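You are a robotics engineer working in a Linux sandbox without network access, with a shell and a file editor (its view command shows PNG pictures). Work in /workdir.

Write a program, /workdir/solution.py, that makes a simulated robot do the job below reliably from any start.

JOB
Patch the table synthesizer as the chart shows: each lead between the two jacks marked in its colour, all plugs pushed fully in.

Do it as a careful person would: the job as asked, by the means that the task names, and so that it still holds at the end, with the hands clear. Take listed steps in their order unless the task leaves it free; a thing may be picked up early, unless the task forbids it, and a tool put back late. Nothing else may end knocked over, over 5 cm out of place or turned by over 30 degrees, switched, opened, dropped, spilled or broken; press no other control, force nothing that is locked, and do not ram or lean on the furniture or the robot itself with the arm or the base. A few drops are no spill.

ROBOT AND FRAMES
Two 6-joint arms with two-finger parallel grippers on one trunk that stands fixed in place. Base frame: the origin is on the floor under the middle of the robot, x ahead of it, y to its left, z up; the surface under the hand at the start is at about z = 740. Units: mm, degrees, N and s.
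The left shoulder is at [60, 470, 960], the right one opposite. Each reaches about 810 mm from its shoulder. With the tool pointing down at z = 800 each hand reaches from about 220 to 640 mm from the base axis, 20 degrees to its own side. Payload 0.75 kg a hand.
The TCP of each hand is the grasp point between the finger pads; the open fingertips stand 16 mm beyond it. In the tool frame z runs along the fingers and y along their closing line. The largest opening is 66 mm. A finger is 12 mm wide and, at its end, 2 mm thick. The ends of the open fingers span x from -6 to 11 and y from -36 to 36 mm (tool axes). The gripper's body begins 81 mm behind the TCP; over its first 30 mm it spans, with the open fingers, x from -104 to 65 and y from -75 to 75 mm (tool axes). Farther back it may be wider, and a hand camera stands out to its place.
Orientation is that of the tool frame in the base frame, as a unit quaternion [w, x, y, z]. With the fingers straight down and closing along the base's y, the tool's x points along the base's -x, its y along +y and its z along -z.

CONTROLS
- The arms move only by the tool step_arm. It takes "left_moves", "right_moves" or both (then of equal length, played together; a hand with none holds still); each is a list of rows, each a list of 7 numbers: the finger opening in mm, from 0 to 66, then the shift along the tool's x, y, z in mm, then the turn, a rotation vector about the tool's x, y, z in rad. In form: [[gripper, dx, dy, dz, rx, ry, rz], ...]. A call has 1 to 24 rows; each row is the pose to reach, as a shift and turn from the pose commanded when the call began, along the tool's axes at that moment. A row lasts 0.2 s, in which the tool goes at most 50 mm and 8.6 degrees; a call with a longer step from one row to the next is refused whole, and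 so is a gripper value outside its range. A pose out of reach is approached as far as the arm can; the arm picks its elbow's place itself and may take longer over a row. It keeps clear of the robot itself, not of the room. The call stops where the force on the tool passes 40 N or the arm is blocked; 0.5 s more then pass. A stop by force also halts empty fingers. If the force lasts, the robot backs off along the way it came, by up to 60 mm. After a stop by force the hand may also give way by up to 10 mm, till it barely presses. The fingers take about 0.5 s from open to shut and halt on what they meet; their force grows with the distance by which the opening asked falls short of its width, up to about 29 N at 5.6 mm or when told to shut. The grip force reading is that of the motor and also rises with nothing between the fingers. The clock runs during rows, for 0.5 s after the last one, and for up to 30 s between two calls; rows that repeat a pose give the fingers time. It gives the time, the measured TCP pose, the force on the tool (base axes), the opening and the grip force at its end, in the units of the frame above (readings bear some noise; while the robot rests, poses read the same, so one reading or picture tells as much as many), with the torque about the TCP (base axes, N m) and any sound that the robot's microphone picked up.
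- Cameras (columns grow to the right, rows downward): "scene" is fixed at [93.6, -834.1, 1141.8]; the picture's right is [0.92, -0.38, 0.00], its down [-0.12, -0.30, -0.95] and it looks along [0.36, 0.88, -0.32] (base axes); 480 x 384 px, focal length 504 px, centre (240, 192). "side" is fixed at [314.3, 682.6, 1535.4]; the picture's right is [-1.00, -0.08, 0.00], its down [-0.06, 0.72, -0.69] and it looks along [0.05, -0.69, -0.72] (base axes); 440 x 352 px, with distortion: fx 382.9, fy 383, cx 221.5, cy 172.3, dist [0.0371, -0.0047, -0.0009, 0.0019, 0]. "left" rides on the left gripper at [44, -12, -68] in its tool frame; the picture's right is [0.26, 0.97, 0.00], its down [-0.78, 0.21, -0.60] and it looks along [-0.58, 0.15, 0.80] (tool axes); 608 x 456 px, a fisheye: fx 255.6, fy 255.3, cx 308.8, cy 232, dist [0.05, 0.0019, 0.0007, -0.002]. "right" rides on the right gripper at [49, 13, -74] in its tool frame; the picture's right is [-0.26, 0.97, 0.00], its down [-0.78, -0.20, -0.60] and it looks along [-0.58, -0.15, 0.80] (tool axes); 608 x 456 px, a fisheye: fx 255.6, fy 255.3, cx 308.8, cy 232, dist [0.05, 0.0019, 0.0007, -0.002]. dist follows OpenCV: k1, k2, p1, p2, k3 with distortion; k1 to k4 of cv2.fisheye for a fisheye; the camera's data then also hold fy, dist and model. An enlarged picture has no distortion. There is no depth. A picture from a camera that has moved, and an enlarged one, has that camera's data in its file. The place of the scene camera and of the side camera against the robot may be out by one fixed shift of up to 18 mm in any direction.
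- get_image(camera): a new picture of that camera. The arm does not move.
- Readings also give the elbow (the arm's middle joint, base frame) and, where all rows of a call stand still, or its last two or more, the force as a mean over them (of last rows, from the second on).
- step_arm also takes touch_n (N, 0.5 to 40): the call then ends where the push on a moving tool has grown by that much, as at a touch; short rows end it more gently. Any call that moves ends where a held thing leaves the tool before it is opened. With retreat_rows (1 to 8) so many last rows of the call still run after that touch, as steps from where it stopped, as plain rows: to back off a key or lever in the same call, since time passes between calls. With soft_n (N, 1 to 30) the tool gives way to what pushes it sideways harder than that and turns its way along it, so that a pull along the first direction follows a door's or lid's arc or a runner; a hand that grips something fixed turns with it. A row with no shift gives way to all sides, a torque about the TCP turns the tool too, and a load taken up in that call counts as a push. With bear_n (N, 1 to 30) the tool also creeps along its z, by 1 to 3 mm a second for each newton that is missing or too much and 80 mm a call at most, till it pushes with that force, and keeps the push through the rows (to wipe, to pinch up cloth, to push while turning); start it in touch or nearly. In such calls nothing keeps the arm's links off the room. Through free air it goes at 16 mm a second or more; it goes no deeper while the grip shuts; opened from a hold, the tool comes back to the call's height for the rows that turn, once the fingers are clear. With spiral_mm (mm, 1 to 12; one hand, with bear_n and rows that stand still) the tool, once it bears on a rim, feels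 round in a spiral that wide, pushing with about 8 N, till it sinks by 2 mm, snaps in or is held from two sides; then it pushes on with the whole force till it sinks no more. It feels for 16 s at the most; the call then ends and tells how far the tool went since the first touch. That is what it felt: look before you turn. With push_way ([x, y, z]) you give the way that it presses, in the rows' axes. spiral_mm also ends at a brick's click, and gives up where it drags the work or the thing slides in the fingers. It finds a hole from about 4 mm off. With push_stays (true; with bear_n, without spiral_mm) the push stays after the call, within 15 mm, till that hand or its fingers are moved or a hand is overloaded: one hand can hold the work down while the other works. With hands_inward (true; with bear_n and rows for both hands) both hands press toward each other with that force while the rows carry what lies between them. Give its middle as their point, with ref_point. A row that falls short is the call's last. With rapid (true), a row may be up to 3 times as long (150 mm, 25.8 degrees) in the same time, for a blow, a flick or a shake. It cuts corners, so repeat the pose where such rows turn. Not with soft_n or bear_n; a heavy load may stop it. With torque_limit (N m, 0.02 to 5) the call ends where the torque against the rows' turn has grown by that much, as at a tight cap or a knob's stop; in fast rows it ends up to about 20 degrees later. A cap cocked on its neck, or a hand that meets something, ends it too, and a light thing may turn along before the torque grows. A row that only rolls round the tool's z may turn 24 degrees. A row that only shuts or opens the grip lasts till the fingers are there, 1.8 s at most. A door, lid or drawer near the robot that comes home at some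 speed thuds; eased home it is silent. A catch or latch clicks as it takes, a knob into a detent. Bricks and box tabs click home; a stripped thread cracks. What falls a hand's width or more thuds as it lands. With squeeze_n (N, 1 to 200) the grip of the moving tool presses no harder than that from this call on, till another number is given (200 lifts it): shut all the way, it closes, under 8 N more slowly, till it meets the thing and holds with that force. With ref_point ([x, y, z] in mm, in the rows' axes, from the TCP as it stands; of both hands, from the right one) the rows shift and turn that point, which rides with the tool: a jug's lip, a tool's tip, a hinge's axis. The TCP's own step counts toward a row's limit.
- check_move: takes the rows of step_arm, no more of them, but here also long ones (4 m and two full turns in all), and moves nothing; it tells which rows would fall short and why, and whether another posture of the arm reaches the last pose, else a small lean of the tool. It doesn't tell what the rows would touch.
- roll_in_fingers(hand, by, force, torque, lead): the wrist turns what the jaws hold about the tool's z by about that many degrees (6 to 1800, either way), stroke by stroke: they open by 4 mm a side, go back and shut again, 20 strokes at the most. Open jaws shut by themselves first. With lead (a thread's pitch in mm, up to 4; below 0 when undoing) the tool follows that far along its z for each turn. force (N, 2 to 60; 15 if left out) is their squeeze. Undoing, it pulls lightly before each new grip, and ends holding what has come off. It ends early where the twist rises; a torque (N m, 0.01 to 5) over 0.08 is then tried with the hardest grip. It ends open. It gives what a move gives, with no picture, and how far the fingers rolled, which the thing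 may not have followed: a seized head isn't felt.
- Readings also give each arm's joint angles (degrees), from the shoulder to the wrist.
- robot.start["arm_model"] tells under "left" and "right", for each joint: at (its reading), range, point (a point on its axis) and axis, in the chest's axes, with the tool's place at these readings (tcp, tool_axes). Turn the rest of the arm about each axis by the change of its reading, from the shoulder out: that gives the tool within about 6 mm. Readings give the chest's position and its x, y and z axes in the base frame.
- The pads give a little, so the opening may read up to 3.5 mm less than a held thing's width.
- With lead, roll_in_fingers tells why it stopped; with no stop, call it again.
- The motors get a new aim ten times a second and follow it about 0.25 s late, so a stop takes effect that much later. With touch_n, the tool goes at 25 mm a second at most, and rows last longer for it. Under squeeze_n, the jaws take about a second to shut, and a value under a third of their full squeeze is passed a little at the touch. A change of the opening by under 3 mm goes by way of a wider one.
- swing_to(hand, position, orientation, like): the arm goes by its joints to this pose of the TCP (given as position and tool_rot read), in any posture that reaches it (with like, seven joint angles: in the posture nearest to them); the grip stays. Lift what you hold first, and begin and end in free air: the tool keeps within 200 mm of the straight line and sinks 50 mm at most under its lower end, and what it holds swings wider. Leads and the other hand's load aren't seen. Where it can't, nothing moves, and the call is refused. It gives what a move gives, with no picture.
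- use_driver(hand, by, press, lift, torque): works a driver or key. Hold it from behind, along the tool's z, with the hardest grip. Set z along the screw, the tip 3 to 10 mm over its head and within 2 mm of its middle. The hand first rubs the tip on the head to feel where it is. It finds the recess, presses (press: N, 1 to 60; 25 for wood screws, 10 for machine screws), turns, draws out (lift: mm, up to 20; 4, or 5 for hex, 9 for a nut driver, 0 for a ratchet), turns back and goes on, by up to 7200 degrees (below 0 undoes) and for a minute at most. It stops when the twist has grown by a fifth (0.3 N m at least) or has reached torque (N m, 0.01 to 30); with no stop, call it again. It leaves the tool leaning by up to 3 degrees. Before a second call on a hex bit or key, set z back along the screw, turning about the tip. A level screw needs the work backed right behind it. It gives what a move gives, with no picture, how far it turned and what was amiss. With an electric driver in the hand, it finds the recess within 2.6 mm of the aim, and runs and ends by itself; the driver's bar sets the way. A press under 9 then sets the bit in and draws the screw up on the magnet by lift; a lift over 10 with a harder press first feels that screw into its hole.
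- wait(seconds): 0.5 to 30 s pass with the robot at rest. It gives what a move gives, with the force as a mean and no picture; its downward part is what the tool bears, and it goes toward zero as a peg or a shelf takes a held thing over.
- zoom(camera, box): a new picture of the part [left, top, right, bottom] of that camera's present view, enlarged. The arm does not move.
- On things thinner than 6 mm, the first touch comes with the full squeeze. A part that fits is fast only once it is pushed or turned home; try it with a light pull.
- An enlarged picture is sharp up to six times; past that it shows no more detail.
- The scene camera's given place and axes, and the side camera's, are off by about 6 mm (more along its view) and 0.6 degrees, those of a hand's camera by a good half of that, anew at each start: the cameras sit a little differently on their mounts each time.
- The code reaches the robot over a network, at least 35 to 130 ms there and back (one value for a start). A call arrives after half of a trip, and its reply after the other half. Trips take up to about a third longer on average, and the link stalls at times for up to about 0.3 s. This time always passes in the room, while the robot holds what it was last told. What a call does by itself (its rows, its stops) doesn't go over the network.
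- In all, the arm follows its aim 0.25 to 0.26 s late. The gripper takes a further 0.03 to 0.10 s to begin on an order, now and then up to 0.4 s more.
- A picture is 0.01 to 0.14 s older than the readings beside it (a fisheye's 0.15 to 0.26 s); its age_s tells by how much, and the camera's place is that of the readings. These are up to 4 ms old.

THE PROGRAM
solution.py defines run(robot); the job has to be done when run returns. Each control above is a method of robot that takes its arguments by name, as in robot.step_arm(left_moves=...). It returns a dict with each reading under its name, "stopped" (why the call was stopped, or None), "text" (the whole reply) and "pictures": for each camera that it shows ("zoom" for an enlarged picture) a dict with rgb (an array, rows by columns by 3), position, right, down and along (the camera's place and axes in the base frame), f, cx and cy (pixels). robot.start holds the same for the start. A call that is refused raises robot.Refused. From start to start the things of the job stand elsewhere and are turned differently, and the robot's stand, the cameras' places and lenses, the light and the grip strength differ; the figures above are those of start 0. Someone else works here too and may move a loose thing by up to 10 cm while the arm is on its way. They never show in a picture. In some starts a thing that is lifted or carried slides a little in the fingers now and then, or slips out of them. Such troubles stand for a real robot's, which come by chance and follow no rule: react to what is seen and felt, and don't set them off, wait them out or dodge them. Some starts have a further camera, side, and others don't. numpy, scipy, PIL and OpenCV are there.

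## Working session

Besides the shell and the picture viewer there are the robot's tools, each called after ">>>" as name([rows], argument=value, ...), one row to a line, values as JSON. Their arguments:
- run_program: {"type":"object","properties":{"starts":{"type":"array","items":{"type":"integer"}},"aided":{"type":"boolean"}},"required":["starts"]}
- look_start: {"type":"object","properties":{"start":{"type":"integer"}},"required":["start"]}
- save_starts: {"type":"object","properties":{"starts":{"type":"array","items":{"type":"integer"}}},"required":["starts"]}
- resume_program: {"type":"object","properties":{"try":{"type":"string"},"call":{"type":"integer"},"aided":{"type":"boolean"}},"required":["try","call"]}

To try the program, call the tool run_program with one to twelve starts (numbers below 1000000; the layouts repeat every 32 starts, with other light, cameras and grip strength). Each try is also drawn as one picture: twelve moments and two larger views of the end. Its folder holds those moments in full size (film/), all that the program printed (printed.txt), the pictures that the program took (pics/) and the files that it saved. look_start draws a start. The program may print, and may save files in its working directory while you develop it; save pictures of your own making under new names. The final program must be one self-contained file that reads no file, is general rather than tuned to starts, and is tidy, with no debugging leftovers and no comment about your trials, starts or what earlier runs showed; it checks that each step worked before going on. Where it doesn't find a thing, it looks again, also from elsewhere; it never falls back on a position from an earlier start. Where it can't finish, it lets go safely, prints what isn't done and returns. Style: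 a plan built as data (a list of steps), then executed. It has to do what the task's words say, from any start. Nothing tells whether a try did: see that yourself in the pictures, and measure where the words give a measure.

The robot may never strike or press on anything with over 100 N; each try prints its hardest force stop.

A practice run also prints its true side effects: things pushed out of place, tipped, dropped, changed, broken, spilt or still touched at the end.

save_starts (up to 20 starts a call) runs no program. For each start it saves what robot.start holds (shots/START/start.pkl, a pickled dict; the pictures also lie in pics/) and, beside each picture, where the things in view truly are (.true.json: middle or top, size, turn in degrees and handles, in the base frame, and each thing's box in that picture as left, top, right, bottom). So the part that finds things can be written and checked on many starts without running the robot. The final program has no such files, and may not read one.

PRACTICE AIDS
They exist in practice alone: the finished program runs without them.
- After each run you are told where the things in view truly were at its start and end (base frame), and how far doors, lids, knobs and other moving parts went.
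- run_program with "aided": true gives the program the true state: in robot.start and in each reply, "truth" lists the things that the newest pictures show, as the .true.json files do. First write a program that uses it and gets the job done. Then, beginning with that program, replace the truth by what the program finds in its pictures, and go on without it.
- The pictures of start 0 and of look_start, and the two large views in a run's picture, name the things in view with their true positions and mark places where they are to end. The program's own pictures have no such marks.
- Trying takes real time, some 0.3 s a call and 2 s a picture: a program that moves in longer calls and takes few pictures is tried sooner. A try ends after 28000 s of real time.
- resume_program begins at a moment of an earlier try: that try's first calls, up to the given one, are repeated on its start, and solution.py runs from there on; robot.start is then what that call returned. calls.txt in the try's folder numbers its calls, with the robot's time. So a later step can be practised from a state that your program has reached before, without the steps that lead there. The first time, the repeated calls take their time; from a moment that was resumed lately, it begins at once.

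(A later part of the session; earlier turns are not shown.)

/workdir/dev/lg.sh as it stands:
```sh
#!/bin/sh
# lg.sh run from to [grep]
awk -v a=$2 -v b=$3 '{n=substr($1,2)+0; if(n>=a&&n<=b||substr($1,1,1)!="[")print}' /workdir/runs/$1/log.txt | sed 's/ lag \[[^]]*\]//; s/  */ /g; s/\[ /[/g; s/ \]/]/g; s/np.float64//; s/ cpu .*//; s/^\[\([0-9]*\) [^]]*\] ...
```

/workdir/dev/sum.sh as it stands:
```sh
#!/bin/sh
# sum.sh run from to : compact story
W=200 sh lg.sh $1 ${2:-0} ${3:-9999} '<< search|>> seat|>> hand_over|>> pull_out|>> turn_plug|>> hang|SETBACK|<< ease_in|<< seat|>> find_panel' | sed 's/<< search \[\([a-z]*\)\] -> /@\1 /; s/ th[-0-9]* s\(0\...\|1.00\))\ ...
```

```bash
cd /workdir; cat src/00_head.py src/60_bench.py src/70_job.py src/80_run.py
```

```text
"""Patches the table synthesizer as its chart shows.

Each hand's camera measures its arm against the panel's jacks, surveys the leads and reads the chart. Every plug is
then picked up, turned pin down over the synthesizer's edge, eased into its jack and pushed till it snaps home. A plug
that has to change hands is stood loosely in a free jack for the other hand to take. Last, all plugs are inspected.
"""

import contextlib
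import copy
import itertools

import cv2
import numpy as np
from scipy.optimize import linear_sum_assignment
from scipy.spatial.transform import Rotation

cv2.setNumThreads(1)

# ---------------------------------------------------------------- choosing poses

SLANT = 40  # the angle between the fingers and a plug that is ready to go in
SLANTS = (25, 50)  # the range of that angle that will do
BEHIND = 4  # how far the middle of a held plug is to lie behind the hinge
AJAR = 21  # the opening with which the fingers go round a plug
OVERHEAD = 150  # above the loops of the seated leads
CARRYING = 120  # the height at which a plug is carried over the panel
LOW = 50  # just above the seated plugs
HANGING = 310  # the height at which a lead hangs clear above the panel
LANES = np.array([FRONT - 70, FLANK + 105])  # the x and the y along which a hanging lead passes the synthesizer
ARCH = 35  # how far beyond the fingers a hanging lead's free plug comes down
SPAN = 225  # how far from a cheek a plug can sit while the other one stays on the table


def held_at(slant):
    axis = np.array([np.sin(np.radians(slant)), 0, np.cos(np.radians(slant))])
    return Plug(HINGE - BEHIND * axis, axis)


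def upright(held, facing, point):
    """The tool's pose that stands the held plug upright with its tip at this point."""
    axes = tool_axes(facing, slant_of(held))
    return placed(turn(np.cross(axes @ held.axis, -UP)) @ axes, point, held.at(PIN))


def seated_in(jack):
    return Plug(JACKS[jack] + BODY * UP, -UP)


def hindrance(ends, jack):
    """How much a lead between these two jacks is in the way of a hand that reaches over it for a third."""
    xs, ys, _ = JACKS[sorted(ends, reverse=True)].T
    distance = JACKS[jack, 0] - np.interp(JACKS[jack, 1], ys, xs, np.inf, np.inf)
    return (1 + (JACKS[jack, 1] in ys)) * np.exp(-distance / 40) if distance > -8 else 0


def grips_on(hand, plug):
    """Costs and poses for gripping a plug with its pin on the camera's side and the fingertips clear of the ground."""
    tips = np.array([(x, y, 16) for x in (-1.5, 8.2) for y in (-8, 8)])
    ground = min(ground_under(plug.middle), plug.middle[2] - RADIUS)
    for tilt in range(0, 66, 8):
        for way in np.linspace(0, 360, 1 + tilt // 2, endpoint=False):
            fingers = heading(way) * np.sin(np.radians(tilt)) - UP * np.cos(np.radians(tilt))
            slant, across = angle_between(fingers, plug.axis), unit(np.cross(fingers, plug.axis))
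            if not SLANT - 6 < slant < (115 if tilt < 50 else SLANTS[1]):
                continue
            axes = np.column_stack([np.cross(across, fingers), across, fingers])
            roll = abs(hand.angles_for(Pose(axes, plug.middle))[5] - hand.angles[5])
            cost = (tilt / 22) ** 2 + roll / 2 + 2.5 * (slant > SLANT + 6)
            for skewed, aside in ((0, 0), (0, -2.5), (0, 2.5), (-0.17, 0), (0.17, 0)):
                pose = placed(axes @ about_z(skewed), plug.middle + aside * across, held_at(slant).middle)
                back = max(ground + 0.5 - pose(tips)[:, 2].min(), 0) / -fingers[2]
                if back < 3.5:
                    yield cost + back ** 2 + abs(aside) / 6 + 10 * abs(skewed), pose.shifted(-back * fingers)


def cheapest(options):
    """Of (cost, choice) pairs, the one of least cost; (inf, None) where none will do."""
    return min([(np.inf, None), *options], key=lambda option: option[0])


class Bench:
    """What stands where, and which poses of a hand keep clear of it."""

    def __init__(self):
        self.chart = CHART_STAND
        self.seated = {}  # jack: colour
        self.loose = {}  # colour: plugs, as last seen
        self.veer = 0  # degrees by which to change the usual approach to a jack

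    def crowding(self, hand, poses, gap, but=None):
        """How badly the hand would be hemmed in at each of these poses."""
        balls = hand_balls(gap, hand.mount)
        points = np.array([pose(balls[:, :3]) for pose in poses])
        margins = balls[:, 3] + np.clip((8 - balls[:, 2]) / 5, -2, 8)
        clearance = np.min([points[..., 2] - TABLE, outside(self.chart.inverse()(points), CHART_BOX),
                            *(outside(points, box) for box in CASE)], 0)
        cost = np.max(np.maximum(margins - clearance, 0), 1) ** 2
        rods = [(knob, UP, 14, 20, 2) for knob in KNOBS]
        rods += [(plug.at(-9), plug.axis, 18, RADIUS, 0.15) for plugs in self.loose.values() for plug in plugs
                 if plug.support > SURE and (but is None or norm(plug.middle - but.middle) > 9)]
        rods += [(JACKS[jack], UP, *shape) for jack in self.seated if but is None or norm(seated_in(jack).middle - but.middle) > 9
                 for shape in ((23, RADIUS + 1, 0.5), (36, 3, 0.1), (65, 6, 0.005))]
        for foot, way, length, radius, weight in rods:
            if norm(foot - points[:, 0]).min() < 150:
                offsets = points - foot
                distance = norm(offsets - np.clip(offsets @ way, 0, length)[..., None] * way) - radius
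                cost += weight * np.max(np.maximum(np.maximum(margins, 3) - distance, 0), 1) ** 2
        return cost

    def best_of(self, hand, options, gap, but=None):
        """Of (cost, pose, choice) triples, the cost and choice of the best one within reach."""
        options = [(cost + hand.strain(pose), pose, choice) for cost, pose, choice in options]
        options = [option for option in options if np.isfinite(option[0])]
        crowding = self.crowding(hand, [option[1] for option in options], gap, but) if options else []
        return cheapest((cost + more, choice) for (cost, _, choice), more in zip(options, crowding))

    @staticmethod
    def roughly(hand, point, facing, lean, on_tool=GRIP):
        """An easy pose that brings a point of the tool to this point, turned about as asked; None if there is none."""
        options = [((turned ** 2 + 2 * leaned ** 2 + 2 * sway ** 2) / 300,
                    placed(tool_axes(facing + turned, lean + leaned, sway), np.array(point, float), on_tool))
                   for turned in (-50, -20, 0, 20, 50) for leaned in (-24, -12, 0, 12, 24, 40) for sway in (-24, -12, 0, 12, 24)]
        return cheapest((cost + hand.strain(pose), pose) for cost, pose in options)[1]

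    def grasp(self, hand, plug):
        """The cost and the pose of the best grip on a plug; (inf, None) where none will do.

        The pin belongs on the camera's side. Gripped the other way round, the plug can only be moved.
        """
        options = [(cost + extra, pose, pose) for extra, axis in ((0, plug.axis), (20, -plug.axis))
                   for cost, pose in grips_on(hand, Plug(plug.middle, axis))]
        cost, pose = self.best_of(hand, options, AJAR, plug)
        return (cost, pose) if cost < 45 else (np.inf, None)

    def facing(self, hand, held, jack, anchor=None):
        """The cost and the facing with which the hand best seats the held plug in this jack."""
        def cost(facing):
            behind = 0 if anchor is None else max(angle_between(heading(facing), JACKS[anchor] - JACKS[jack]) - 100, 0)
            return ((facing + (15 + self.veer) * hand.side) / 50) ** 2 + (behind / 50) ** 2

        bottom = JACKS[jack] - (PIN - BODY) * UP
        return self.best_of(hand, [(cost(facing), upright(held, facing, bottom), facing)
                                   for facing in range(-120, 121, 6)], AJAR - 3, seated_in(jack))

    def ledge(self, hand, anchor):
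        """The best place on the synthesizer's edge for turning the held plug, and the facing there."""
        places = [([FRONT, y, 0], 0) for y in range(-126, 127, 14)]
        places += [([x, FLANK * hand.side, CASE[1, 1, 2]], -90 * hand.side) for x in range(-48, 113, 16)]
        options = []
        for edge, facing in places:
            cost = norm(hand.pose.p - edge) / 30
            cost += sum(3 * (norm(JACKS[jack] - edge - 25 * heading(facing)) < 20) for jack in self.seated)
            if anchor is not None:
                cost += max(norm(JACKS[anchor] - edge) - 180, 0) / 8
            pose = placed(tool_axes(facing, 20), edge - 14 * heading(facing) - 25 * UP)
            options.append((cost, pose, (np.array(edge), facing)))
        return self.best_of(hand, options, 12)[1]

    def resting_place(self, hand, anchor, facing):
        """A pose in which the hand can lay the held plug on the table."""
        places = [(0, [x, (FLANK + 60) * hand.side, TABLE + 25]) for x in (0, 50)]
        places += [(15, [FRONT - 35, y, TABLE + 25]) for y in range(-150, 151, 50)]
        options = []
        for cost, place in places:
            if anchor is not None:
                cost += ((norm(JACKS[anchor] - place) - 160) / 22) ** 2
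            pose = placed(tool_axes(facing, 10), place)
            options.append((cost, pose, pose))
        return self.best_of(hand, options, AJAR)[1]

# ---------------------------------------------------------------- the job

# Looks over the table: the x and y looked at, facing, lean and distance; y and facing count toward the hand's side.
LOOKS = [(50, 275, 90, 0, 230), (20, 195, -90, 20, 230), (-85, 90, 0, 20, 230), (50, 70, 0, 12, 270),
         (-100, 200, -40, 5, 230), (170, 170, -30, 10, 280), (50, 420, 90, 0, 260)]
OVERVIEWS = [(-10, 20, -10, 20, 290), (-30, 120, -10, 10, 320), (30, -60, -20, 30, 320), (-90, 0, 0, 5, 300)]
POSTURES = [(-80, 30, 0, 20, 210), (0, 60, -60, 5, 200), (-10, 30, -25, 42, 150), (0, 70, 40, 15, 190)]
INSPECTIONS = [(0, 70, 0, 20, 330), (0, 70, -20, 50, 330), (0, 70, -50, 25, 300), (0, 70, 30, 25, 300)]
PLAY = 1.6  # how far short of home a plug that is home may seem to stand
SHIFTS = (0.5, 1.5, 5, 15, 50)  # how far the synthesizer may have been pushed, the likeliest first
# Tries at seating a plug: the ways in which to sweep the jack first, in case a lead was trapped, and the pushes (down, aside).
STRAIGHT, ROCKING = [(10, 0), (16, 0)], [(10, 0), (15, 3), (15, -3), (21, 0)]
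SEATINGS = [([], STRAIGHT), ([135, -135], STRAIGHT), ([135, -135], ROCKING), ([45, -45], STRAIGHT), ([-45, 45], ROCKING)]


class Job:
    def __init__(self, robot):
        self.calibration, self.bench = Calibration(), Bench()
        self.calibration.state[:3] = 450, 0, 740 - TABLE
        self.hands = [Hand(robot, name, self.calibration) for name in ("left", "right")]
        self.active, self.parked = self.hands[0], set()
        self.patches = {}  # colour: its two jacks
        self.whereabouts = {}  # colour: about where a loose plug is to be expected
        self.sureness = {}  # colour: how much that spot looked like a plug
        self.crossings = set()
        self.misses = []  # where the hands have lately reached for a plug in vain
        self.doubts = {}  # jack whose plug may stand proud: whether it has just been pressed
        self.in_hand = None  # the colour of the lead last taken up

    # ------------------------------------------------------------ getting about

    def travel(self, hand, *goals, height=OVERHEAD, **options):
        """Goes up to this height, across, and down through the goals."""
        near = norm((hand.pose.p - goals[0].p)[:2]) < 40 and abs(hand.angles_for(goals[0])[5] - hand.angles[5]) < 1.5
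        hand.reach(*([] if near else [raised(hand.pose, height), raised(goals[0], height)]), *goals, rest=1, **options)

    def park(self, hand):
        if hand not in self.parked:
            aside = Pose(tool_axes(10 * hand.side), [340, 450 * hand.side, 990])
            self.travel(hand, Calibration.panel(self.calibration.state).inverse() @ aside)
            self.parked.add(hand)

    def use(self, hand):
        """Makes room for this hand."""
        self.park(self.other(hand))
        self.parked.discard(hand)
        self.active = hand

    def other(self, hand):
        return self.hands[hand is self.hands[0]]

    def look(self, hand, x, y, facing, lean, distance, z=0, **options):
        """A picture of a place; y and the facing count toward the hand's own side."""
        eye = hand.mount.p + distance * unit([-0.13, 0, 1])
        pose = self.bench.roughly(hand, (x, y * hand.side, z), facing * hand.side, lean, eye)
        if pose is not None:
            self.use(hand)
            self.travel(hand, pose, **options)
        return hand.picture()

    # ------------------------------------------------------------ finding things

    def take_bearings(self, hand, view, shifts=SHIFTS[:2]):
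        return hand.take_bearings(view, np.delete(JACKS, list(self.bench.seated), 0), shifts)

    def find_panel(self, hand, **options):
        """Looks for the jacks wherever they may have got to and, if too few of them show, near where they were."""
        for shifts in (SHIFTS, SHIFTS[:3]):
            for look in OVERVIEWS:
                if self.take_bearings(hand, self.look(hand, *look, **options), shifts):
                    return
        raise Setback("the synthesizer's jacks are not to be seen")

    def calibrate(self, hand):
        """Measures the arm's errors against the panel, and the camera's place against the fingertips."""
        self.find_panel(hand, opening=50)
        sightings = [hand.sight_fingertips() for look in POSTURES if self.take_bearings(hand, self.look(hand, *look, height=0))]
        clarity, grip = max(sightings, key=lambda sighting: sighting[0], default=(0, None))
        if len(sightings) < 3 or clarity < 0.35:
            raise Setback(f"the {hand.name} hand could not be measured against the panel")
        hand.learn_mount(grip)

    def survey(self, hand):
        """Notes which leads lie on this hand's side, and which lie on top of others."""
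        self.look(hand, 50, 320, 90, 0, 330, TABLE, opening=66, height=0)
        for x in (-45, 145):
            view = hand.picture(np.array([x, 300 * hand.side, TABLE]), 230)
            fields = colour_fields(view, hand.hidden(view), darkness=0.7)
            self.crossings |= crossings(fields)
            for colour, field in fields.items():
                for score, spot, _ in spot_plugs(view, field, self.plausible(view, colour)):
                    score *= np.clip(extent_at(view, field, spot) / 80, 0.4, 1)  # a plug has a lead on it
                    if score > self.sureness.get(colour, 0):
                        self.sureness[colour], self.whereabouts[colour] = score, spot

    def read_chart(self):
        readings = []
        for hand in (self.active, self.other(self.active)):
            for aside, distance in ((0, 430), (20, 390), (-70, 480)):
                x, y, z = self.bench.chart.p
                self.look(hand, x, y * hand.side + aside, -10, 60, distance, z + 10, opening=66)
< truncated lines 272-514 >
...self.check_slant(held)
        return held

    def check_slant(self, held):
        if not SLANTS[0] - 5 < slant_of(held) < SLANTS[1] + 6:
            raise Setback("the plug lies askew in the fingers")

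    def check_bearings(self, hand, pose):
        """Makes sure that the hand is at this pose, even if the synthesizer has been moved."""
        if not self.take_bearings(hand, hand.picture()):
            self.find_panel(hand)
            self.travel(hand, pose)

    def held_plug(self, hand, expected):
        """How the plug lies in the fingers. Where the picture is unclear, what was expected counts for more."""
        self.check_grip(hand)
        view = hand.picture(hand.pose(HINGE), 170)
        held = find_held_plug(view, hand.mount, expected, 10)
        if held.support < 0.5:
            same, turned = find_held_plug(view, hand.mount, expected, 2), find_held_plug(view, hand.mount, held_at(70), 25)
            held = cheapest([(-held.support, held), (-same.support - 0.04, same), (0.08 - turned.support, turned)])[1]
        if held.support < 0.3:
            raise Setback("no plug shows between the fingers")
        return held

    def ease_in(self, hand, held, facing, mouth):
        """Sets the pin on a jack's mouth and presses lightly. Tells whether it sank in."""
        hand.move(upright(held, facing, mouth + 3 * UP), pace=3)
        tip, force, drag = np.zeros(3), 2, 0
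        while force < 8 and drag < 9:
            push = np.r_[-np.clip(1.5 * tip[:2], -2.5, 2.5), -force - drag]
            hand.move(upright(held, facing, mouth + (min(tip[2], 0) - 1) * UP), pace=3, push=push)
            tip = hand.pose(held.at(PIN)) - mouth
            if tip[2] < -2.5:
                return True
            if tip[2] > 0.8:  # a lead bears the hand up
                drag += 1.5
            else:
                force *= 1.37
        return False

    def sweep(self, hand, held, facing, jack, way):
        """Draws the pin over the panel past this jack, to push off a lead that may lie across it."""
        def at(along, height):
            return upright(held, facing, JACKS[jack] + along * heading(way) + beside + height * UP)

        beside = 4.5 * heading(way - 90 * np.sign(way))
        hand.reach(at(-14, 32), at(-14, 5), pace=12)
        hand.move(at(-14, 0), at(29, 0), pace=4, push=-1.5 * UP)
        hand.move(at(26, 32), pace=12)

    def enter(self, hand, held, jack, anchor, sweeps=()):
        """Brings the pin into this jack. Gives the pose of the hand in which the plug would be home."""
        facing = self.bench.facing(hand, held, jack, anchor)[1]
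        if facing is None:
            raise Setback("the jack is out of reach")
        before = upright(held, facing, JACKS[jack] - 18 * heading(facing) + 32 * UP)
        self.carry(hand, before, anchor)
        for way in sweeps:
            self.sweep(hand, held, facing, jack, way)
        for offset in [0, 0] + [heading(angle) for angle in (0, 120, 240)]:
            hand.reach(before, upright(held, facing, JACKS[jack] + 8 * UP), pace=15, rest=1)
            self.take_bearings(hand, hand.picture())
            held = self.held_plug(hand, held)
            self.check_slant(held)
            if self.ease_in(hand, held, facing, JACKS[jack] + offset):
                return upright(held, facing, JACKS[jack] + offset + (BODY - PIN) * UP)
            hand.move(hand.pose.shifted(15 * UP), pace=15, push=0 * UP)
            self.calibration.allow_shift(0.7)
        raise Setback("the pin would not enter its jack")

    def press(self, hand, home, pushes):
        """Pushes the held plug toward home. Gives how far short of it the hand stays."""
        for force, wiggle in pushes:
            hand.move(home, pace=3, push=np.array([wiggle, -wiggle * hand.side, -force]))
        return max(hand.pose(GRIP)[2] - home(GRIP)[2], 0)

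    def seat(self, hand, held, jack, colour):
        """Pushes the held plug into this jack till it has snapped home, if need be with a new grip, and lets go."""
        for sweeps, pushes in SEATINGS[1:] if jack in self.doubts else SEATINGS:
            hand.heard.discard("snap")
            home = self.enter(hand, held, jack, self.anchor(colour), sweeps)
            proud = self.press(hand, home, pushes)
            grounded = hand.pose(GRIP)[2] < 9.7  # the fingertips may have met the panel first
            if sweeps or grounded or proud > PLAY or "snap" not in hand.heard:
                self.doubts[jack] = True
            if proud < 7 and (grounded or "snap" not in hand.heard):
                held = held_at(slant_of(held))
                home = placed(home.R, seated_in(jack).middle, held.middle)
                self.release(hand, 2)
                hand.move(home.shifted((proud + 1) * UP), pace=3)
                self.grip(hand)
                self.press(hand, home, pushes)
            if "snap" in hand.heard:
                self.bench.seated[jack] = colour
                self.let_go(hand, 4)
                return
            self.draw_up(hand)
            hand.move(raised(hand.pose, CARRYING), pace=25)
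            held = self.held_plug(hand, held)
        raise Setback("the plug would not snap home")

    def release(self, hand, force):
        """Eases the hand's push down to this force and opens it. Gives the height at which it opened."""
        hand.move(hand.pose, push=-force * UP)
        height = hand.pose(GRIP)[2]
        hand.move(opening=AJAR)
        return height

    def let_go(self, hand, force=0):
        height = self.release(hand, force)
        back = hand.pose.shifted(-90 * hand.pose.R[:, 2])
        hand.move(back, back.shifted(30 * UP), pace=25)
        return height

    def lay_down(self, hand, facing=0):
        """Lays the held plug on the table near the synthesizer."""
        pose = self.bench.resting_place(hand, self.anchor(self.in_hand), facing)
        if pose is None or not hand.creep(at_height(hand.pose, CARRYING), at_height(pose, CARRYING), pose):
            hand.creep(at_height(hand.pose, LOW))
        self.whereabouts[self.in_hand] = hand.pose(GRIP)
        self.let_go(hand)

    def hand_over(self, hand, held, colour):
        """Stands the plug loosely in a free jack, from which the other hand takes it."""
        taker, anchor = self.other(hand), self.anchor(colour)
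        near = JACKS[self.open_jacks(colour)].mean(0) if anchor is not None else [FRONT, 60 * hand.side, 0]
        leads = [ends for other, ends in self.patches.items() if not self.open_jacks(other)]
        jack = cheapest((self.effort(hand, jack, held) + self.effort(taker, jack) + norm(JACKS[jack] - near) / 30
                         + 30 * sum(hindrance(ends, jack) for ends in leads), jack)
                        for jack in range(len(JACKS)) if jack not in self.bench.seated)[1]
        if jack is None:
            raise Setback("no free jack is within reach of both hands")
        if anchor is None:
            self.hang_out(hand, np.array([FRONT - 30, JACKS[jack, 1] + 100 * hand.side]))
        home = self.enter(hand, held, jack, anchor)
        for force in (1, 4, 7):
            hand.move(home.shifted(3.5 * UP), pace=3, push=-force * UP)
            if hand.pose(GRIP)[2] - home(GRIP)[2] < 7:
                break
        proud = self.let_go(hand, 1.5) - home(GRIP)[2]
        self.whereabouts[colour] = JACKS[jack]
        return taker, self.pull_out(taker, jack, np.clip(proud, 0, 9))

    def hand_for(self, jack):
        return min(self.hands, key=lambda hand: self.effort(hand, jack) - hand.side * JACKS[jack, 1] / 5)

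    def take(self, colour):
        """Takes a loose plug of this lead or, failing that, its seated one. Gives the hand and how the plug lies in it."""
        anchor, found = self.anchor(colour), self.search(colour)
        if found is None and anchor is None:
            raise Setback("no loose plug was found within reach")
        if found is None:
            hand = self.hand_for(anchor)
            return hand, self.pull_out(hand, anchor)
        hand, plug = found
        self.in_hand, self.whereabouts[colour] = colour, plug.middle
        self.misses.append(plug.middle)
        held = self.pick(hand, plug, colour)
        self.misses.clear()
        if slant_of(held) < 0:
            self.lay_down(hand, -90 * hand.side)
            raise Setback("the plug first had to be laid within easier reach")
        if slant_of(held) <= SLANTS[1]:
            held = self.held_plug(hand, held)
        return hand, self.make_ready(hand, held, anchor)

    def plug_in(self, colour):
        """Seats a plug of this lead."""
        hand, held = self.take(colour)
        if self.jack_for(hand, colour, held) is None:
            hand, held = self.hand_over(hand, held, colour)
        jack = self.jack_for(hand, colour, held)
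        if jack is None:
            raise Setback("the jack is out of reach")
        if self.anchor(colour) is None:
            self.whereabouts[colour] = self.landing(hand, colour, jack)
            self.hang_out(hand, self.whereabouts[colour][:2] - [ARCH, 0])
            held = self.make_ready(hand, self.held_plug(hand, held), None)
        self.seat(hand, held, jack, colour)

    # ------------------------------------------------------------ the steps of the plan

    def patch(self, colour):
        """Seats both plugs of this lead."""
        for _ in range(3):
            if self.open_jacks(colour):
                self.plug_in(colour)
            if self.doubts or any("pop" in hand.heard for hand in self.hands):
                self.inspect()
        if self.open_jacks(colour):
            raise Setback("one end is still loose")

    def heights_of_plugs(self, hand, jacks):
        """How far short of home the plugs in these jacks stand; infinite for those that are gone."""
        steps, fits = np.arange(-1.5, 12, 0.25), []
        for look in INSPECTIONS:
            if self.take_bearings(hand, self.look(hand, *look, opening=66)):
                view = hand.picture(np.array([0, look[1] * hand.side, BODY]), 200)
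                self.take_bearings(hand, view)
                fields = colour_fields(view, hand.hidden(view))
                fits.append([standing_in(view, fields[self.bench.seated[jack]], jack, steps) for jack in jacks])
                fit = np.linalg.norm(np.maximum(fits, 0), axis=0) - 0.01 * np.abs(steps)
                heights = np.where(fit.max(1) > 0.23, steps[fit.argmax(1)], np.inf)
                if len(fits) > 1 and heights.max() < PLAY and fit.max(1).min() > 0.3:
                    break
        if not fits:
            self.find_panel(hand)
            raise Setback("the plugs could not be inspected")
        return heights

    def mend(self, jack, proud):
        """Presses on a plug that stands proud or, where that has been tried, seats it anew."""
        hand, colour = self.hand_for(jack), self.bench.seated[jack]
        if self.doubts[jack]:
            self.seat(hand, self.pull_out(hand, jack, proud), jack, colour)
        else:
            self.press(hand, self.take_hold(hand, jack, proud + 1), ROCKING)
            self.let_go(hand, 4)
            self.doubts[jack] = True

    def inspect(self):
        """Looks at the seated plugs till all are seen to be home. Strikes off those that have come out."""
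        for _ in range(4):
            heights = {}
            for hand in (self.active, self.other(self.active)):
                hand.heard.clear()
                jacks = [jack for jack in self.bench.seated if JACKS[jack, 1] * hand.side > 0]
                if jacks:
                    heights.update(zip(jacks, self.heights_of_plugs(hand, jacks)))
            self.doubts = {jack: self.doubts.get(jack, False) for jack, height in heights.items() if PLAY < height < np.inf}
            for jack, height in heights.items():
                if np.isinf(height):
                    self.whereabouts[self.bench.seated.pop(jack)] = JACKS[jack]
                elif jack in self.doubts:
                    self.mend(jack, height)
            if not self.doubts:
                return
        raise Setback("a plug does not stay home")

    def recover(self):
        """Frees the working hand: lays down a plug that it holds and turns out of any lead that holds it."""
        hand = self.active
        with contextlib.suppress(Setback):
            self.check_grip(hand)
            self.draw_up(hand)
            self.lay_down(hand)
        if hand.opening == 0:
            self.let_go(hand)
        clear = self.bench.roughly(hand, raised(hand.pose, OVERHEAD)(GRIP), -(15 + self.bench.veer) * hand.side, 10)
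        if clear is not None:
            hand.move(raised(hand.pose, CARRYING))
            hand.move(clear)

    def undone(self):
        """The colours of the leads that are not known to be patched."""
        return [colour for colour in COLOURS
                if not self.patches or self.open_jacks(colour) or any(jack in self.doubts for jack in self.patches[colour])]

    def order(self):
        """The colours: leads that lie on top before those below, and far jacks before the leads in front of them."""
        harm = {(first, then): 9 * ((first, then) in self.crossings)
                + sum(hindrance(self.patches[first], jack) for jack in self.patches[then])
                for first, then in itertools.permutations(self.patches, 2)}
        return min(itertools.permutations(self.patches), key=lambda order: sum(map(harm.get, itertools.combinations(order, 2))))


# ---------------------------------------------------------------- the plan

VEERS = (0, 0, 45, -45, 0, 25)  # one for each try at a step
ROUNDS = 3
TIME_LIMIT = 3600  # seconds after which no further try begins


def execute(robot, job, plan):
    """Carries out the steps, each a function and its arguments. Tells whether all of them worked."""
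    worked = []
    for step, *arguments in plan:
        for job.bench.veer in VEERS:
            if job.active.reply["clock"] > TIME_LIMIT and step != job.park:
                return False
            try:
                worked.append(step(*arguments))
                break
            except (Setback, robot.Refused) as setback:
                print(step.__name__, *arguments, "-", setback)
                with contextlib.suppress(robot.Refused):
                    job.recover()
    return len(worked) == len(plan)


def run(robot):
    job = Job(robot)
    preparation = [(step, hand) for hand in job.hands for step in (job.calibrate, job.survey)] + [(job.read_chart,)]
    if execute(robot, job, preparation):
        patching = [(job.patch, colour) for colour in job.order()] + [(job.inspect,)]
        for _ in range(ROUNDS):
            if job.undone():
                execute(robot, job, patching)
    execute(robot, job, [(job.park, hand) for hand in job.hands])
    print("Not patched: " + ", ".join(job.undone()) if job.undone() else "All leads are patched.")
```

```bash
cd /workdir; sed -n 98,345p src/70_job.py
```

```text
        for hand in (self.active, self.other(self.active)):
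            for aside, distance in ((0, 430), (20, 390), (-70, 480)):
                x, y, z = self.bench.chart.p
                self.look(hand, x, y * hand.side + aside, -10, 60, distance, z + 10, opening=66)
                view = hand.picture(self.bench.chart.p, np.array([300, 200]))
                chart = locate_chart(view, self.bench.chart)
                if chart is not None:
                    self.bench.chart = chart
                    readings.append(ink_misfits(view, chart, hand.hidden(view)))
                    self.patches = patches_from(np.ma.masked_invalid(readings).mean(0).filled(1))
                if self.patches:
                    return
        raise Setback("the chart could not be read")

    def plausible(self, view, colour):
        """A test of whether a loose plug could lie at a spot, with nothing like it on the line of sight."""
        seated = [JACKS[jack] + z * UP for jack, other in self.bench.seated.items() if alike(colour, other) for z in (7, 20)]
        others = np.array([*seated, *(KNOBS + 7 * UP if colour == "black" else []), *self.bench.chart(CHART_MARKS)])
        return lambda spot: (-230 < spot[0] < 320 and abs(spot[1]) < 520
                             and norm(np.cross(others - spot, unit(spot - view.pose.p))).min() > 8)

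    def close_up(self, hand, spot, colour):
        """The plugs of this colour in an enlarged picture of a spot, the picture and its field. Notes their neighbours too."""
        distance = norm(spot - hand.pose(hand.mount.p))
        view = hand.picture(spot, int(np.clip(80 * hand.lens.focal[0] / distance, 70, 200)))
        fields = colour_fields(view, hand.hidden(view))
        self.bench.loose = {name: find_plugs(view, fields[name], self.plausible(view, name), name == "black") for name in fields}
        return self.bench.loose[colour], view, fields[colour]

    def plugs_in_view(self, hand, view, colour, expected):
        """The loose plugs of this colour that a picture shows, each checked in an enlarged one."""
        views, checked, clear = [view], [], 0
        if np.mean(view.rgb.min(2) > 245) > 0.05:  # an enlarged picture is less overexposed
            views.append(hand.picture(expected, 230))
        spots = [find for each in views for find in
                 spot_plugs(each, colour_fields(each, hand.hidden(each), [colour])[colour], self.plausible(each, colour))]
        for _, spot, _ in sorted(spots, key=lambda find: norm((find[1] - expected)[:2]) / 600 - find[0])[:2 + 2 * len(views)]:
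            if clear < len(self.open_jacks(colour)) and all(norm(np.cross(spot - other, unit(spot - view.pose.p))) > 15
                                                            for other in checked):
                plugs = [plug for plug in self.close_up(hand, spot, colour)[0] if plug.support > SURE]
                checked += [spot, *(plug.middle for plug in plugs)]
                clear += sum(plug.support > 0.7 for plug in plugs)
                yield from plugs

    def search(self, colour):
        """A hand and a loose plug of this colour that it can take; None if no look shows one."""
        def distance(point, hand, look):
            return norm(point[:2] * [1, hand.side] - look[:2])

        expected, anchor, options = self.whereabouts.get(colour, np.zeros(3)), self.anchor(colour), []
        looks = [pair for pair in itertools.product(self.hands, LOOKS) if anchor is None or distance(JACKS[anchor], *pair) < 260]
        for count, (hand, look) in enumerate(sorted(looks, key=lambda pair: distance(expected, *pair))):
            view, middle = self.look(hand, *look, opening=66), np.array([look[0], look[1] * hand.side, 0])
            if look[1] < FLANK:
                self.take_bearings(hand, view)
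            for plug in self.plugs_in_view(hand, view, colour, np.clip(expected, middle - 90, middle + 90)):
                misses = sum(norm(plug.middle - spot) < 15 for spot in self.misses)
                for taker in self.hands:
                    cost = self.bench.grasp(taker, plug)[0] + 11 * misses ** 2
                    if anchor is None or cost < 45:
                        cost += 150 * (1 - plug.support) ** 2 + 10 * (self.jack_for(taker, colour) is None) + (taker is not hand)
                        options.append((cost, (taker, plug)))
            if cheapest(options)[0] < 22 + 7 * count:
                break
        return cheapest(options)[1]

    def open_jacks(self, colour):
        return [jack for jack in self.patches[colour] if jack not in self.bench.seated]

    def anchor(self, colour):
        """The jack that holds this lead's other plug, if any."""
        return next((jack for jack in self.patches.get(colour, ()) if jack in self.bench.seated), None)

    def effort(self, hand, jack, held=None):
        """The cost of seating a plug in this jack, with some reach to spare."""
        slant = min(slant_of(held), SLANT) if held else SLANT
        return self.bench.facing(hand, held_at(slant - 2), jack)[0]

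    def jack_for(self, hand, colour, held=None):
        """The open jack of this colour that suits the hand best; None if the other hand had better do it."""
        jacks = self.open_jacks(colour)
        rival = min(self.effort(self.other(hand), jack) for jack in jacks)
        if len(jacks) == 2:
            jacks = [jack for jack in jacks if FLANK - JACKS[jack, 1] * hand.side < SPAN or rival > 25]
        options = [(self.effort(hand, jack, held), jack) for jack in jacks]
        return cheapest((cost - JACKS[jack] @ [0.13, 0.1 * hand.side, 0], jack) for cost, jack in options if cost < rival + 25)[1]

    def landing(self, hand, colour, jack):
        """A free place beside the synthesizer for the second plug of a lead whose first goes into this jack."""
        others = [spot for other, spot in self.whereabouts.items() if other != colour and self.open_jacks(other)]
        places = [np.array([x, (FLANK + 60) * hand.side, TABLE]) for x in range(10, 81, 10)]
        return min(places, key=lambda place: abs(place[0] - JACKS[jack, 0]) / 3
                   + sum(max(75 - norm(place - spot), 0) for spot in others))

    # ------------------------------------------------------------ handling plugs

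    def sight(self, hand, plug, colour):
        """The plug as a new, enlarged picture shows it; None if it is not there."""
        found, view, field = self.close_up(hand, plug.middle, colour)
        seen = cheapest((norm(near.middle - plug.middle) - 40 * near.support, near) for near in found)[1]
        if colour == "black":
            return plug_by_edges(view, np.maximum(field, dark_and_grey(view)), plug, seen or plug)
        return seen if seen and seen.support > 0.6 else plug_by_edges(view, field, plug, seen or plug)

    def approach(self, hand, plug, colour):
        """Brings the open fingers just short of the plug. Gives the pose that grips it and the plug as seen from there."""
        self.use(hand)
        for count in range(5):
            pose = self.bench.grasp(hand, plug)[1]
            if pose is None:
                break
            standoff = pose.shifted(-32 * pose.R[:, 2])
            if norm(standoff.p - hand.pose.p) < 12 and np.abs(hand.angles_for(standoff) - hand.angles).max() < 0.4:
                return pose, plug
            self.travel(hand, standoff.shifted(25 * UP), standoff, opening=32)
            before = plug
            plug = self.sight(hand, plug, colour) or next(self.plugs_in_view(hand, hand.picture(), colour, plug.middle), None)
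            if plug is None:
                raise Setback("the plug is not where it was seen")
            if count and norm(plug.middle - before.middle) < 3 and angle_between(plug.axis, before.axis) < 8:
                return pose.shifted(plug.middle - before.middle), plug
        raise Setback("the plug is out of reach")

    def straddle(self, hand, pose):
        """Brings the open fingers round a plug. Where they fall short it urges them on, but does not leave them pressing."""
        hand.reach(pose, pace=8, push=0 * UP)
        pose = pose.shifted(min(hand.pose(GRIP)[2] - pose(GRIP)[2], 0) * UP)
        if norm(hand.pose(GRIP) - pose(GRIP)) > 1.8:
            hand.move(pose, pace=8, push=np.clip(pose(GRIP) - hand.pose(GRIP), -2, [2, 2, -1]))
        if hand.force[2] > 10:
            hand.move(hand.pose, push=-2 * UP)

    def pick(self, hand, plug, colour):
        """Grips the plug and lifts it. Gives how it lies in the fingers."""
        pose, plug = self.approach(hand, plug, colour)
        hand.reach(pose.shifted(-18 * pose.R[:, 2]), opening=AJAR, pace=12)
        self.straddle(hand, pose)
        for _ in range(2 if plug.axis[2] < -0.3 else 0):  # a plug on its tip slides when the hand meets its lead
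            now = self.sight(hand, plug, colour) or plug
            ray = now.middle - hand.pose(hand.mount.p)
            slide = now.middle - plug.middle - ray * (now.middle - plug.middle)[2] / ray[2]
            if not 2.5 < norm(slide) < 25:
                break
            pose, plug = pose.shifted(slide), Plug(plug.middle + slide, plug.axis)
            self.straddle(hand, pose)
        self.bench.loose.clear()
        self.grip(hand)
        if plug.axis[2] < -0.85 and ground_under(plug.middle) == 0:
            self.draw_up(hand)
        else:
            hand.move(hand.pose.shifted(25 * UP - 10 * pose.R[:, 2]), pace=20)
        self.check_grip(hand)
        return held_at(angle_between(pose.R[:, 2], plug.axis) * np.sign(pose.R[:, 0] @ plug.axis))

    def take_hold(self, hand, jack, proud):
        """Grips the plug that stands in this jack, so many mm short of home. Gives the pose in which it would be home."""
        facing = self.bench.facing(hand, held_at(SLANT), jack)[1]
        if facing is None:
            raise Setback("the jack is out of reach")
        pose = upright(held_at(SLANT), facing, JACKS[jack] + (BODY - PIN + proud) * UP)
        standoff = pose.shifted(-35 * pose.R[:, 2])
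        self.use(hand)
        self.travel(hand, pose.shifted(-100 * pose.R[:, 2]), standoff, opening=AJAR)
        self.check_bearings(hand, standoff)
        self.straddle(hand, pose)
        self.grip(hand)
        return pose.shifted(-proud * UP)

    def pull_out(self, hand, jack, proud=0.0):
        """Draws out the plug that stands in this jack. Gives how it lies in the fingers."""
        self.take_hold(hand, jack, proud)
        self.in_hand = self.bench.seated.pop(jack, self.in_hand)
        self.whereabouts[self.in_hand] = JACKS[jack]
        self.draw_up(hand)
        return self.held_plug(hand, held_at(SLANT))

    def draw_up(self, hand):
        """Pulls the held plug out of a jack, in short steps since it jams unless the pull is straight."""
        start, heard, force, height = hand.pose, set(hand.heard), 2, 0
        self.calibration.allow_shift(1)
        while height < PIN - BODY:
            if force > 62:
                raise Setback("the plug is stuck")
            wiggle = 2.5 * (force > 6) * heading(35 * force)
            hand.move(start.shifted((height + 6) * UP), pace=3, push=min(force, 22) * UP + wiggle, squeeze_n=200)
            self.check_grip(hand)
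            before, height = height, hand.pose(GRIP)[2] - start(GRIP)[2]
            force += 4 * (height < before + 2)
        hand.move(start.shifted(40 * UP), pace=15)
        hand.heard = heard

    def grip(self, hand):
        hand.move(opening=0, squeeze_n=200)
        self.check_grip(hand)

    def check_grip(self, hand):
        if not hand.holds_plug():
            raise Setback(f"the fingers stand {hand.gap} mm apart, which is not a plug")

    def carry(self, hand, pose, anchor=None):
        """Takes the held plug to this pose. It keeps the anchor ahead of the fingers, lest the lead wind round them."""
        goals = [raised(pose, CARRYING), pose]
        if anchor is not None:
            start, end = (np.array([hand.pose(GRIP), pose(GRIP)]) - JACKS[anchor]) * [1, 1, 0]
            gate = goals[0].shifted(50 * np.cross(UP, pose.R[:, 1]) - end)
            if (start @ pose.R[:, 1]) * (end @ pose.R[:, 1]) < 0 and np.isfinite(hand.strain(gate)):
                goals.insert(0, gate)
        self.travel(hand, *goals, height=CARRYING, pace=32)
        self.check_grip(hand)
        self.check_bearings(hand, pose)

    def hang_out(self, hand, place):
        """Lifts the lead by the held plug till it hangs free, takes it round the synthesizer and lowers it at this place."""
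        here, corner = hand.pose(GRIP)[:2], LANES * [1, hand.side]
        beside = [point[1] * hand.side > FLANK and point[0] > FRONT for point in (here, place)]
        start, end = (np.where([aside, not aside], point, corner) for aside, point in zip(beside, (here, place)))
        way = [(here, CARRYING), (start, CARRYING + 30), (start, HANGING), *[(corner, HANGING)] * int(beside[0] != beside[1]),
               (end, HANGING), (place, HANGING - 90), (place, CARRYING + 10)]
        for point, height in way:
            pose = self.bench.roughly(hand, (*point, height), -20 * hand.side, SLANT)
            if pose is not None:
                hand.reach(pose, pace=16)

    def turn_plug(self, hand, anchor):
        """Loosens the grip and wipes the plug's tail over the synthesizer's edge, so that its pin swings down."""
        ledge = self.bench.ledge(hand, anchor)
        if ledge is None:
            raise Setback("the synthesizer's edge is out of reach")
        edge, facing = ledge

        def at(x, z):
            return placed(tool_axes(facing, 20), edge + x * heading(facing) + z * UP)

        self.carry(hand, at(-13, 100))
        hand.reach(at(-13, 35), pace=32)
        hand.move(at(-12, 12), squeeze_n=4, rest=1)
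        hand.move(at(-11, -3), at(-9, -12), at(-7, -21), at(-4.5, -22), pace=6, push=0 * UP)
        hand.move(at(-16, -20), squeeze_n=200, pace=6)
        hand.move(at(-20, 50))

    def make_ready(self, hand, held, anchor):
        """Turns the held plug till it points the way to go in. Gives how it then lies in the fingers."""
        for _ in range(2):
            if slant_of(held) > SLANTS[1]:
                self.turn_plug(hand, anchor)
                held = self.held_plug(hand, held_at(SLANT))
        self.check_slant(held)
        return held
```

```bash
cd /workdir/dev; sh sum.sh 039_start442 520 700 | cut -c1-220 | head -80; cat ../runs/039_start442/printed.txt | tail -20
```

```text
528 RELAY hang T 548 pull15r hang 567 seat20r th40 T OK
584 @black [r, [66 -246 -44] [-0.6 -0.71 -0.38] 0.87 595 SETBACK patch black - the plug is out of reach
601 @black [r, [66 -246 -44] [-0.6 -0.71 -0.38] 0.89 612 SETBACK patch black - the plug is out of reach
651 @black None 651 pull20r hang 672 seat20r th43 T OK 
595 patch black - the plug is out of reach
612 patch black - the plug is out of reach
866 All leads are patched.
```

```bash
cd /workdir/dev; W=200 sh lg.sh 039_start442 580 615 | head -60; ls ../runs/039_start442/pics | awk -F_ '$1>=580 && $1<=615' | tr '\n' ' '
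```

```text
580 r move [-0.9 -146.2 110.2] err [2.7 -0.5 -0.8] [-0. -0.3 -0.3] F [0.2, 0.3, -1.7] gap 21.2 0.1 strain 0.0 {'pace': 25}
580 << seat [r, Plug([5.1 -0.1 6.1] [0.64 -0. 0.77] th40 s0.61), 20, black] -> None
580 << plug_in [black] -> None
581 >> plug_in [black]
581 >> search [black]
582 r move [37.1 -292. 139.9] err [-0.3 -0.2 -0.6] [0.2 0.5 0.1] F [0.7, 0.0, 0.6] gap 66.1 0.1 strain 0.0 {'rest': 1, 'opening': 66}
584 << close_up [r, [66.18 -250.35 -49.5], black] -> [[Plug([66.6 -246.8 -44.4] [-0.6 -0.71 -0.38] th-122 s0.87)], ,]
584 << grasp [l, Plug([66.6 -246.8 -44.4] [-0.6 -0.71 -0.38] th-122 s0.87)] -> [inf, None]
584 << grasp [r, Plug([66.6 -246.8 -44.4] [-0.6 -0.71 -0.38] th-122 s0.87)] -> [8.3, Pose([66. -242. -35.] z[0.14 0. -0.99])]
584 << search [black] -> [r, Plug([66.6 -246.8 -44.4] [-0.6 -0.71 -0.38] th-122 s0.87)]
584 >> pick [r, Plug([66.6 -246.8 -44.4] [-0.6 -0.71 -0.38] th-122 s0.87), black]
584 << grasp [r, Plug([66.6 -246.8 -44.4] [-0.6 -0.71 -0.38] th-122 s0.87)] -> [8.3, Pose([66. -242. -35.] z[0.14 0. -0.99])]
586 r move [59.6 -243.6 -14.5] err [-1.9 0.4 -0.5] [-0.1 0.2 0.4] F [0.6, -0.9, 0.9] gap 31.9 0.0 strain 0.0 {'rest': 1, 'opening': 32}
587 << close_up [r, [66.64 -246.78 -44.41], black] -> [[Plug([66.7 -246.3 -44.8] [-0.61 -0.69 -0.38] th-122 s0.72)], ,]
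587 << sight [r, Plug([66.6 -246.8 -44.4] [-0.6 -0.71 -0.38] th-122 s0.87), black] -> Plug([67.9 -246.2 -46.1] [-0.39 -0.6 -0.7] th-151 s0.63)
587 << grasp [r, Plug([67.9 -246.2 -46.1] [-0.39 -0.6 -0.7] th-151 s0.63)] -> [4.5, Pose([70. -239. -39.] z[-0.11 -0.08 -0.99])]
588 r move [70. -240. -20.6] err [-0.4 0.1 -3.3] [-0.1 0.3 -0.1] F [-6.5, -3.2, 1.0] gap 31.9 0.1 strain 0.0 {'rest': 1, 'opening': 32}
589 << close_up [r, [67.92 -246.17 -46.15], black] -> [[Plug([67.8 -246.6 -45.9] [-0.58 -0.69 -0.44] th-127 s0.77)], ,]
589 << sight [r, Plug([67.9 -246.2 -46.1] [-0.39 -0.6 -0.7] th-151 s0.63), black] -> Plug([67.9 -246.7 -45.7] [-0.56 -0.67 -0.49] th-131 s0.69)
589 << grasp [r, Plug([67.9 -246.7 -45.7] [-0.56 -0.67 -0.49] th-131 s0.69)] -> [4.6, Pose([67. -244. -35.] z[0.41 0. -0.91])]
590 r move [57. -243.2 -14.7] err [0.8 2.5 2.1] [-0. -0.4 0.1] F [0.7, 0.2, 1.7] gap 31.9 0.0 strain 0.0 {'rest': 1, 'opening': 32}
591 << close_up [r, [67.87 -246.66 -45.71], black] -> [[], ,]
591 << sight [r, Plug([67.9 -246.7 -45.7] [-0.56 -0.67 -0.49] th-131 s0.69), black] -> Plug([70.3 -245.6 -47.1] [-0.57 -0.7 -0.43] th-127 s0.61)
591 << grasp [r, Plug([70.3 -245.6 -47.1] [-0.57 -0.7 -0.43] th-127 s0.61)] -> [7.3, Pose([74. -241. -39.] z[-0.11 -0.08 -0.99])]
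592 r move [74.2 -242.2 -18.5] err [-0.7 -0.6 -1.] [0.3 0.2 -0.2] F [-0.6, 0.7, 0.5] gap 31.9 0.0 strain 0.0 {'rest': 1, 'opening': 32}
593 << close_up [r, [70.3 -245.61 -47.14], black] -> [[Plug([67. -246.9 -46.2] [-0.57 -0.68 -0.47] th-129 s0.80)], ,]
593 << sight [r, Plug([70.3 -245.6 -47.1] [-0.57 -0.7 -0.43] th-127 s0.61), black] -> Plug([67.1 -246.7 -46.8] [-0.57 -0.69 -0.45] th-129 s0.67)
593 << grasp [r, Plug([67.1 -246.7 -46.8] [-0.57 -0.69 -0.45] th-129 s0.67)] -> [5.1, Pose([66. -244. -36.] z[0.41 0. -0.91])]
594 r move [55.2 -246.3 -17.2] err [0.1 -0.5 0.3] [-0.2 0. -0.1] F [0.7, 0.1, 2.0] gap 31.9 0.1 strain 0.0 {'rest': 1, 'opening': 32}
595 << close_up [r, [67.15 -246.69 -46.84], black] -> [[], ,]
595 << sight [r, Plug([67.1 -246.7 -46.8] [-0.57 -0.69 -0.45] th-129 s0.67), black] -> Plug([71.2 -245.3 -48.5] [-0.58 -0.7 -0.41] th-125 s0.61)
595 SETBACK patch black - the plug is out of reach
596 >> recover []
597 r move [56.4 -245. 120.] err [1.2 1.3 -0.] [0. -0.3 0.] F [-0.7, -0.2, -2.9] gap 31.9 0.2 strain 0.0 
598 r move [54.9 -247.2 149.6] err [-0.3 -0.9 -0.4] [0.1 -0.2 0.4] F [-3.9, -2.4, -0.6] gap 31.9 0.0 strain 0.0 
598 << recover [] -> None
598 >> plug_in [black]
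598 >> search [black]
599 r move [37.2 -292.2 140.5] err [-0.3 -0.5 0.] [0.2 0.2 -0.] F [0.0, 0.3, 1.5] gap 66.1 0.0 strain 0.0 {'rest': 1, 'opening': 66}
601 << close_up [r, [66.82 -249.74 -49.5], black] -> [[Plug([66.8 -246.8 -44.4] [-0.6 -0.71 -0.38] th-122 s0.89)], ,]
601 << grasp [l, Plug([66.8 -246.8 -44.4] [-0.6 -0.71 -0.38] th-122 s0.89)] -> [inf, None]
601 << grasp [r, Plug([66.8 -246.8 -44.4] [-0.6 -0.71 -0.38] th-122 s0.89)] -> [8.2, Pose([67. -242. -34.] z[0.14 0. -0.99])]
601 << search [black] -> [r, Plug([66.8 -246.8 -44.4] [-0.6 -0.71 -0.38] th-122 s0.89)]
601 >> pick [r, Plug([66.8 -246.8 -44.4] [-0.6 -0.71 -0.38] th-122 s0.89), black]
601 << grasp [r, Plug([66.8 -246.8 -44.4] [-0.6 -0.71 -0.38] th-122 s0.89)] -> [8.2, Pose([67. -242. -34.] z[0.14 0. -0.99])]
603 r move [60.9 -244.8 -15.2] err [-0.7 -0.7 -1.2] [0. 0.2 0.1] F [-1.3, -0.6, 1.3] gap 31.9 0.2 strain 0.0 {'rest': 1, 'opening': 32}
604 << close_up [r, [66.77 -246.82 -44.41], black] -> [[Plug([66.3 -247.1 -45.1] [-0.63 -0.7 -0.34] th-118 s0.71)], ,]
604 << sight [r, Plug([66.8 -246.8 -44.4] [-0.6 -0.71 -0.38] th-122 s0.89), black] -> Plug([68. -246.8 -47.] [-0.41 -0.6 -0.69] th-149 s0.63)
604 << grasp [r, Plug([68. -246.8 -47.] [-0.41 -0.6 -0.69] th-149 s0.63)] -> [6.5, Pose([70. -240. -39.] z[-0.11 -0.08 -0.99])]
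605 r move [69.5 -241.7 -19.1] err [-1.1 -1. -1.8] [0.1 0.2 -0.3] F [-2.2, -0.7, 0.6] gap 31.9 0.1 strain 0.0 {'rest': 1, 'opening': 32}
606 << close_up [r, [67.95 -246.83 -46.97], black] -> [[Plug([67. -247. -45.3] [-0.57 -0.68 -0.46] th-129 s0.76)], ,]
606 << sight [r, Plug([68. -246.8 -47.] [-0.41 -0.6 -0.69] th-149 s0.63), black] -> Plug([67. -247. -45.6] [-0.56 -0.67 -0.49] th-131 s0.69)
606 << grasp [r, Plug([67. -247. -45.6] [-0.56 -0.67 -0.49] th-131 s0.69)] -> [4.6, Pose([66. -244. -35.] z[0.41 0. -0.91])]
607 r move [55.6 -245.5 -15.1] err [0.3 0.5 1.6] [-0. -0.2 0.2] F [0.9, 1.1, 1.1] gap 31.9 0.1 strain 0.0 {'rest': 1, 'opening': 32}
608 << close_up [r, [67.05 -246.96 -45.62], black] -> [[], ,]
608 << sight [r, Plug([67. -247. -45.6] [-0.56 -0.67 -0.49] th-131 s0.69), black] -> Plug([70.9 -245.4 -47.4] [-0.59 -0.7 -0.39] th-124 s0.61)
608 << grasp [r, Plug([70.9 -245.4 -47.4] [-0.59 -0.7 -0.39] th-124 s0.61)] -> [6.7, Pose([74. -242. -38.] z[0. 0. -1.])]
609 r move [70.4 -245.4 -18.2] err [-1.5 -1.3 -1.3] [-0.1 0.4 0.] F [-2.6, -1.7, 1.2] gap 31.9 0.0 strain 0.0 {'rest': 1, 'opening': 32}
610 << close_up [r, [70.92 -245.36 -47.35], black] -> [[Plug([67. -247. -45.4] [-0.54 -0.66 -0.53] th-134 s0.72)], ,]
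610 << sight [r, Plug([70.9 -245.4 -47.4] [-0.59 -0.7 -0.39] th-124 s0.61), black] -> Plug([67.1 -246.9 -45.6] [-0.51 -0.63 -0.59] th-139 s0.67)
587_left.json 587_left.png 589_left.json 589_left.png 590_zoom.json 590_zoom.png 601_right.json 601_right.png 610_zoom.json 610_zoom.png 
```

```bash
cd /workdir/dev; for s in 443 445 447 458 469; do echo == $s; sh sum.sh 039_start$s | grep -B1 -A1 SETBACK | cut -c1-200; done; tail -qn1 ../runs/039_*/printed.txt
```

```text
== 443
386 @blue [l, [-120 223 -47] [-0.11 -0.98 -0.13] 0.91 turn hang 409 seat11l th40 T OK
426 @blue [l, [-23 211 -34] [-0.22 0.63 -0.75] 0.81 432 SETBACK patch blue - the fingers stand 0.9 mm apart, which is not a plug
441 @blue [l, [-28 249 -43] [-0.14 0.89 -0.43] 0.85 turn 457 RELAY T 473 pull14r 482 seat16r th42 T OK
== 445
209 @pink [l, [209 235 -47] [-0.15 -0.97 -0.18] 0.86 turn hang 233 seat5l th33 T OK
250 @pink [l, [31 230 -44] [-0.64 0.67 -0.38] 0.92 256 SETBACK patch pink - the fingers stand 1.7 mm apart, which is not a plug
265 @pink [l, [19 232 -43] [-0.68 0.6 -0.43] 0.94 271 SETBACK patch pink - the fingers stand 4.4 mm apart, which is not a plug
280 @pink [l, [11 226 -44] [-0.74 0.55 -0.39] 0.95 turn 295 seat3l th39 T OK
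== 447
353 @blue [l, [-162 203 -48] [-0.3 -0.95 -0.08] 0.94 turn hang 376 seat11l th40 T OK
394 @blue [l, [29 191 -11] [0.05 0.43 -0.9] 0.93 406 SETBACK patch blue - the fingers stand 0.0 mm apart, which is not a plug
415 @blue [l, [19 192 -31] [-0.18 0.45 -0.88] 0.92 423 seat16l th46 T OK
== 458
186 @red [l, [-124 -237 -48] [0.17 0.98 -0.12] 0.96 turn hang 213 seat0l th41 F T OK
240 @red [l, [55 213 -34] [-0.44 0.5 -0.75] 0.83 249 seat8l th36 T 269 SETBACK patch red - the fingers stand 8.8 mm apart, which is not a plug
278 @red [l, [47 25 14] [-0. 0.02 -1.] 0.89 283 SETBACK patch red - the plug is not where it was seen
296 @red [l, [49 30 14] [-0.02 -0.04 -1.] 0.76 310 seat8l th30 T T OK
== 469
44 @red [r, [11 -235 -48] [0.03 1. -0.06] 0.91 turn hang 67 seat8r th41 T OK
83 @red [r, [21 -196 -18] [-0.28 -0.6 -0.75] 0.82 91 RELAY 97 SETBACK patch red - the plug lies askew in the fingers
125 @red [l, [-90 7.6 -32] [-0.39 0.4 -0.83] 0.88 135 seat0l th40 T OK
--
266 @pink [l, [238 241 -49] [-0.56 -0.83 0.02] 0.87 turn hang 289 seat5l th38 T OK
307 @pink [l, [39 231 -43] [-0.62 0.67 -0.41] 0.92 turn turn 333 SETBACK patch pink - the plug lies askew in the fingers
366 @pink [l, [-6.5 231 -46] [-0.81 0.52 -0.28] 0.93 turn 380 seat3l th39 F T OK
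746 All leads are patched.
687 All leads are patched.
866 All leads are patched.
760 All leads are patched.
704 All leads are patched.
746 All leads are patched.
695 All leads are patched.
803 All leads are patched.
762 All leads are patched.
860 All leads are patched.
752 All leads are patched.
735 All leads are patched.
```

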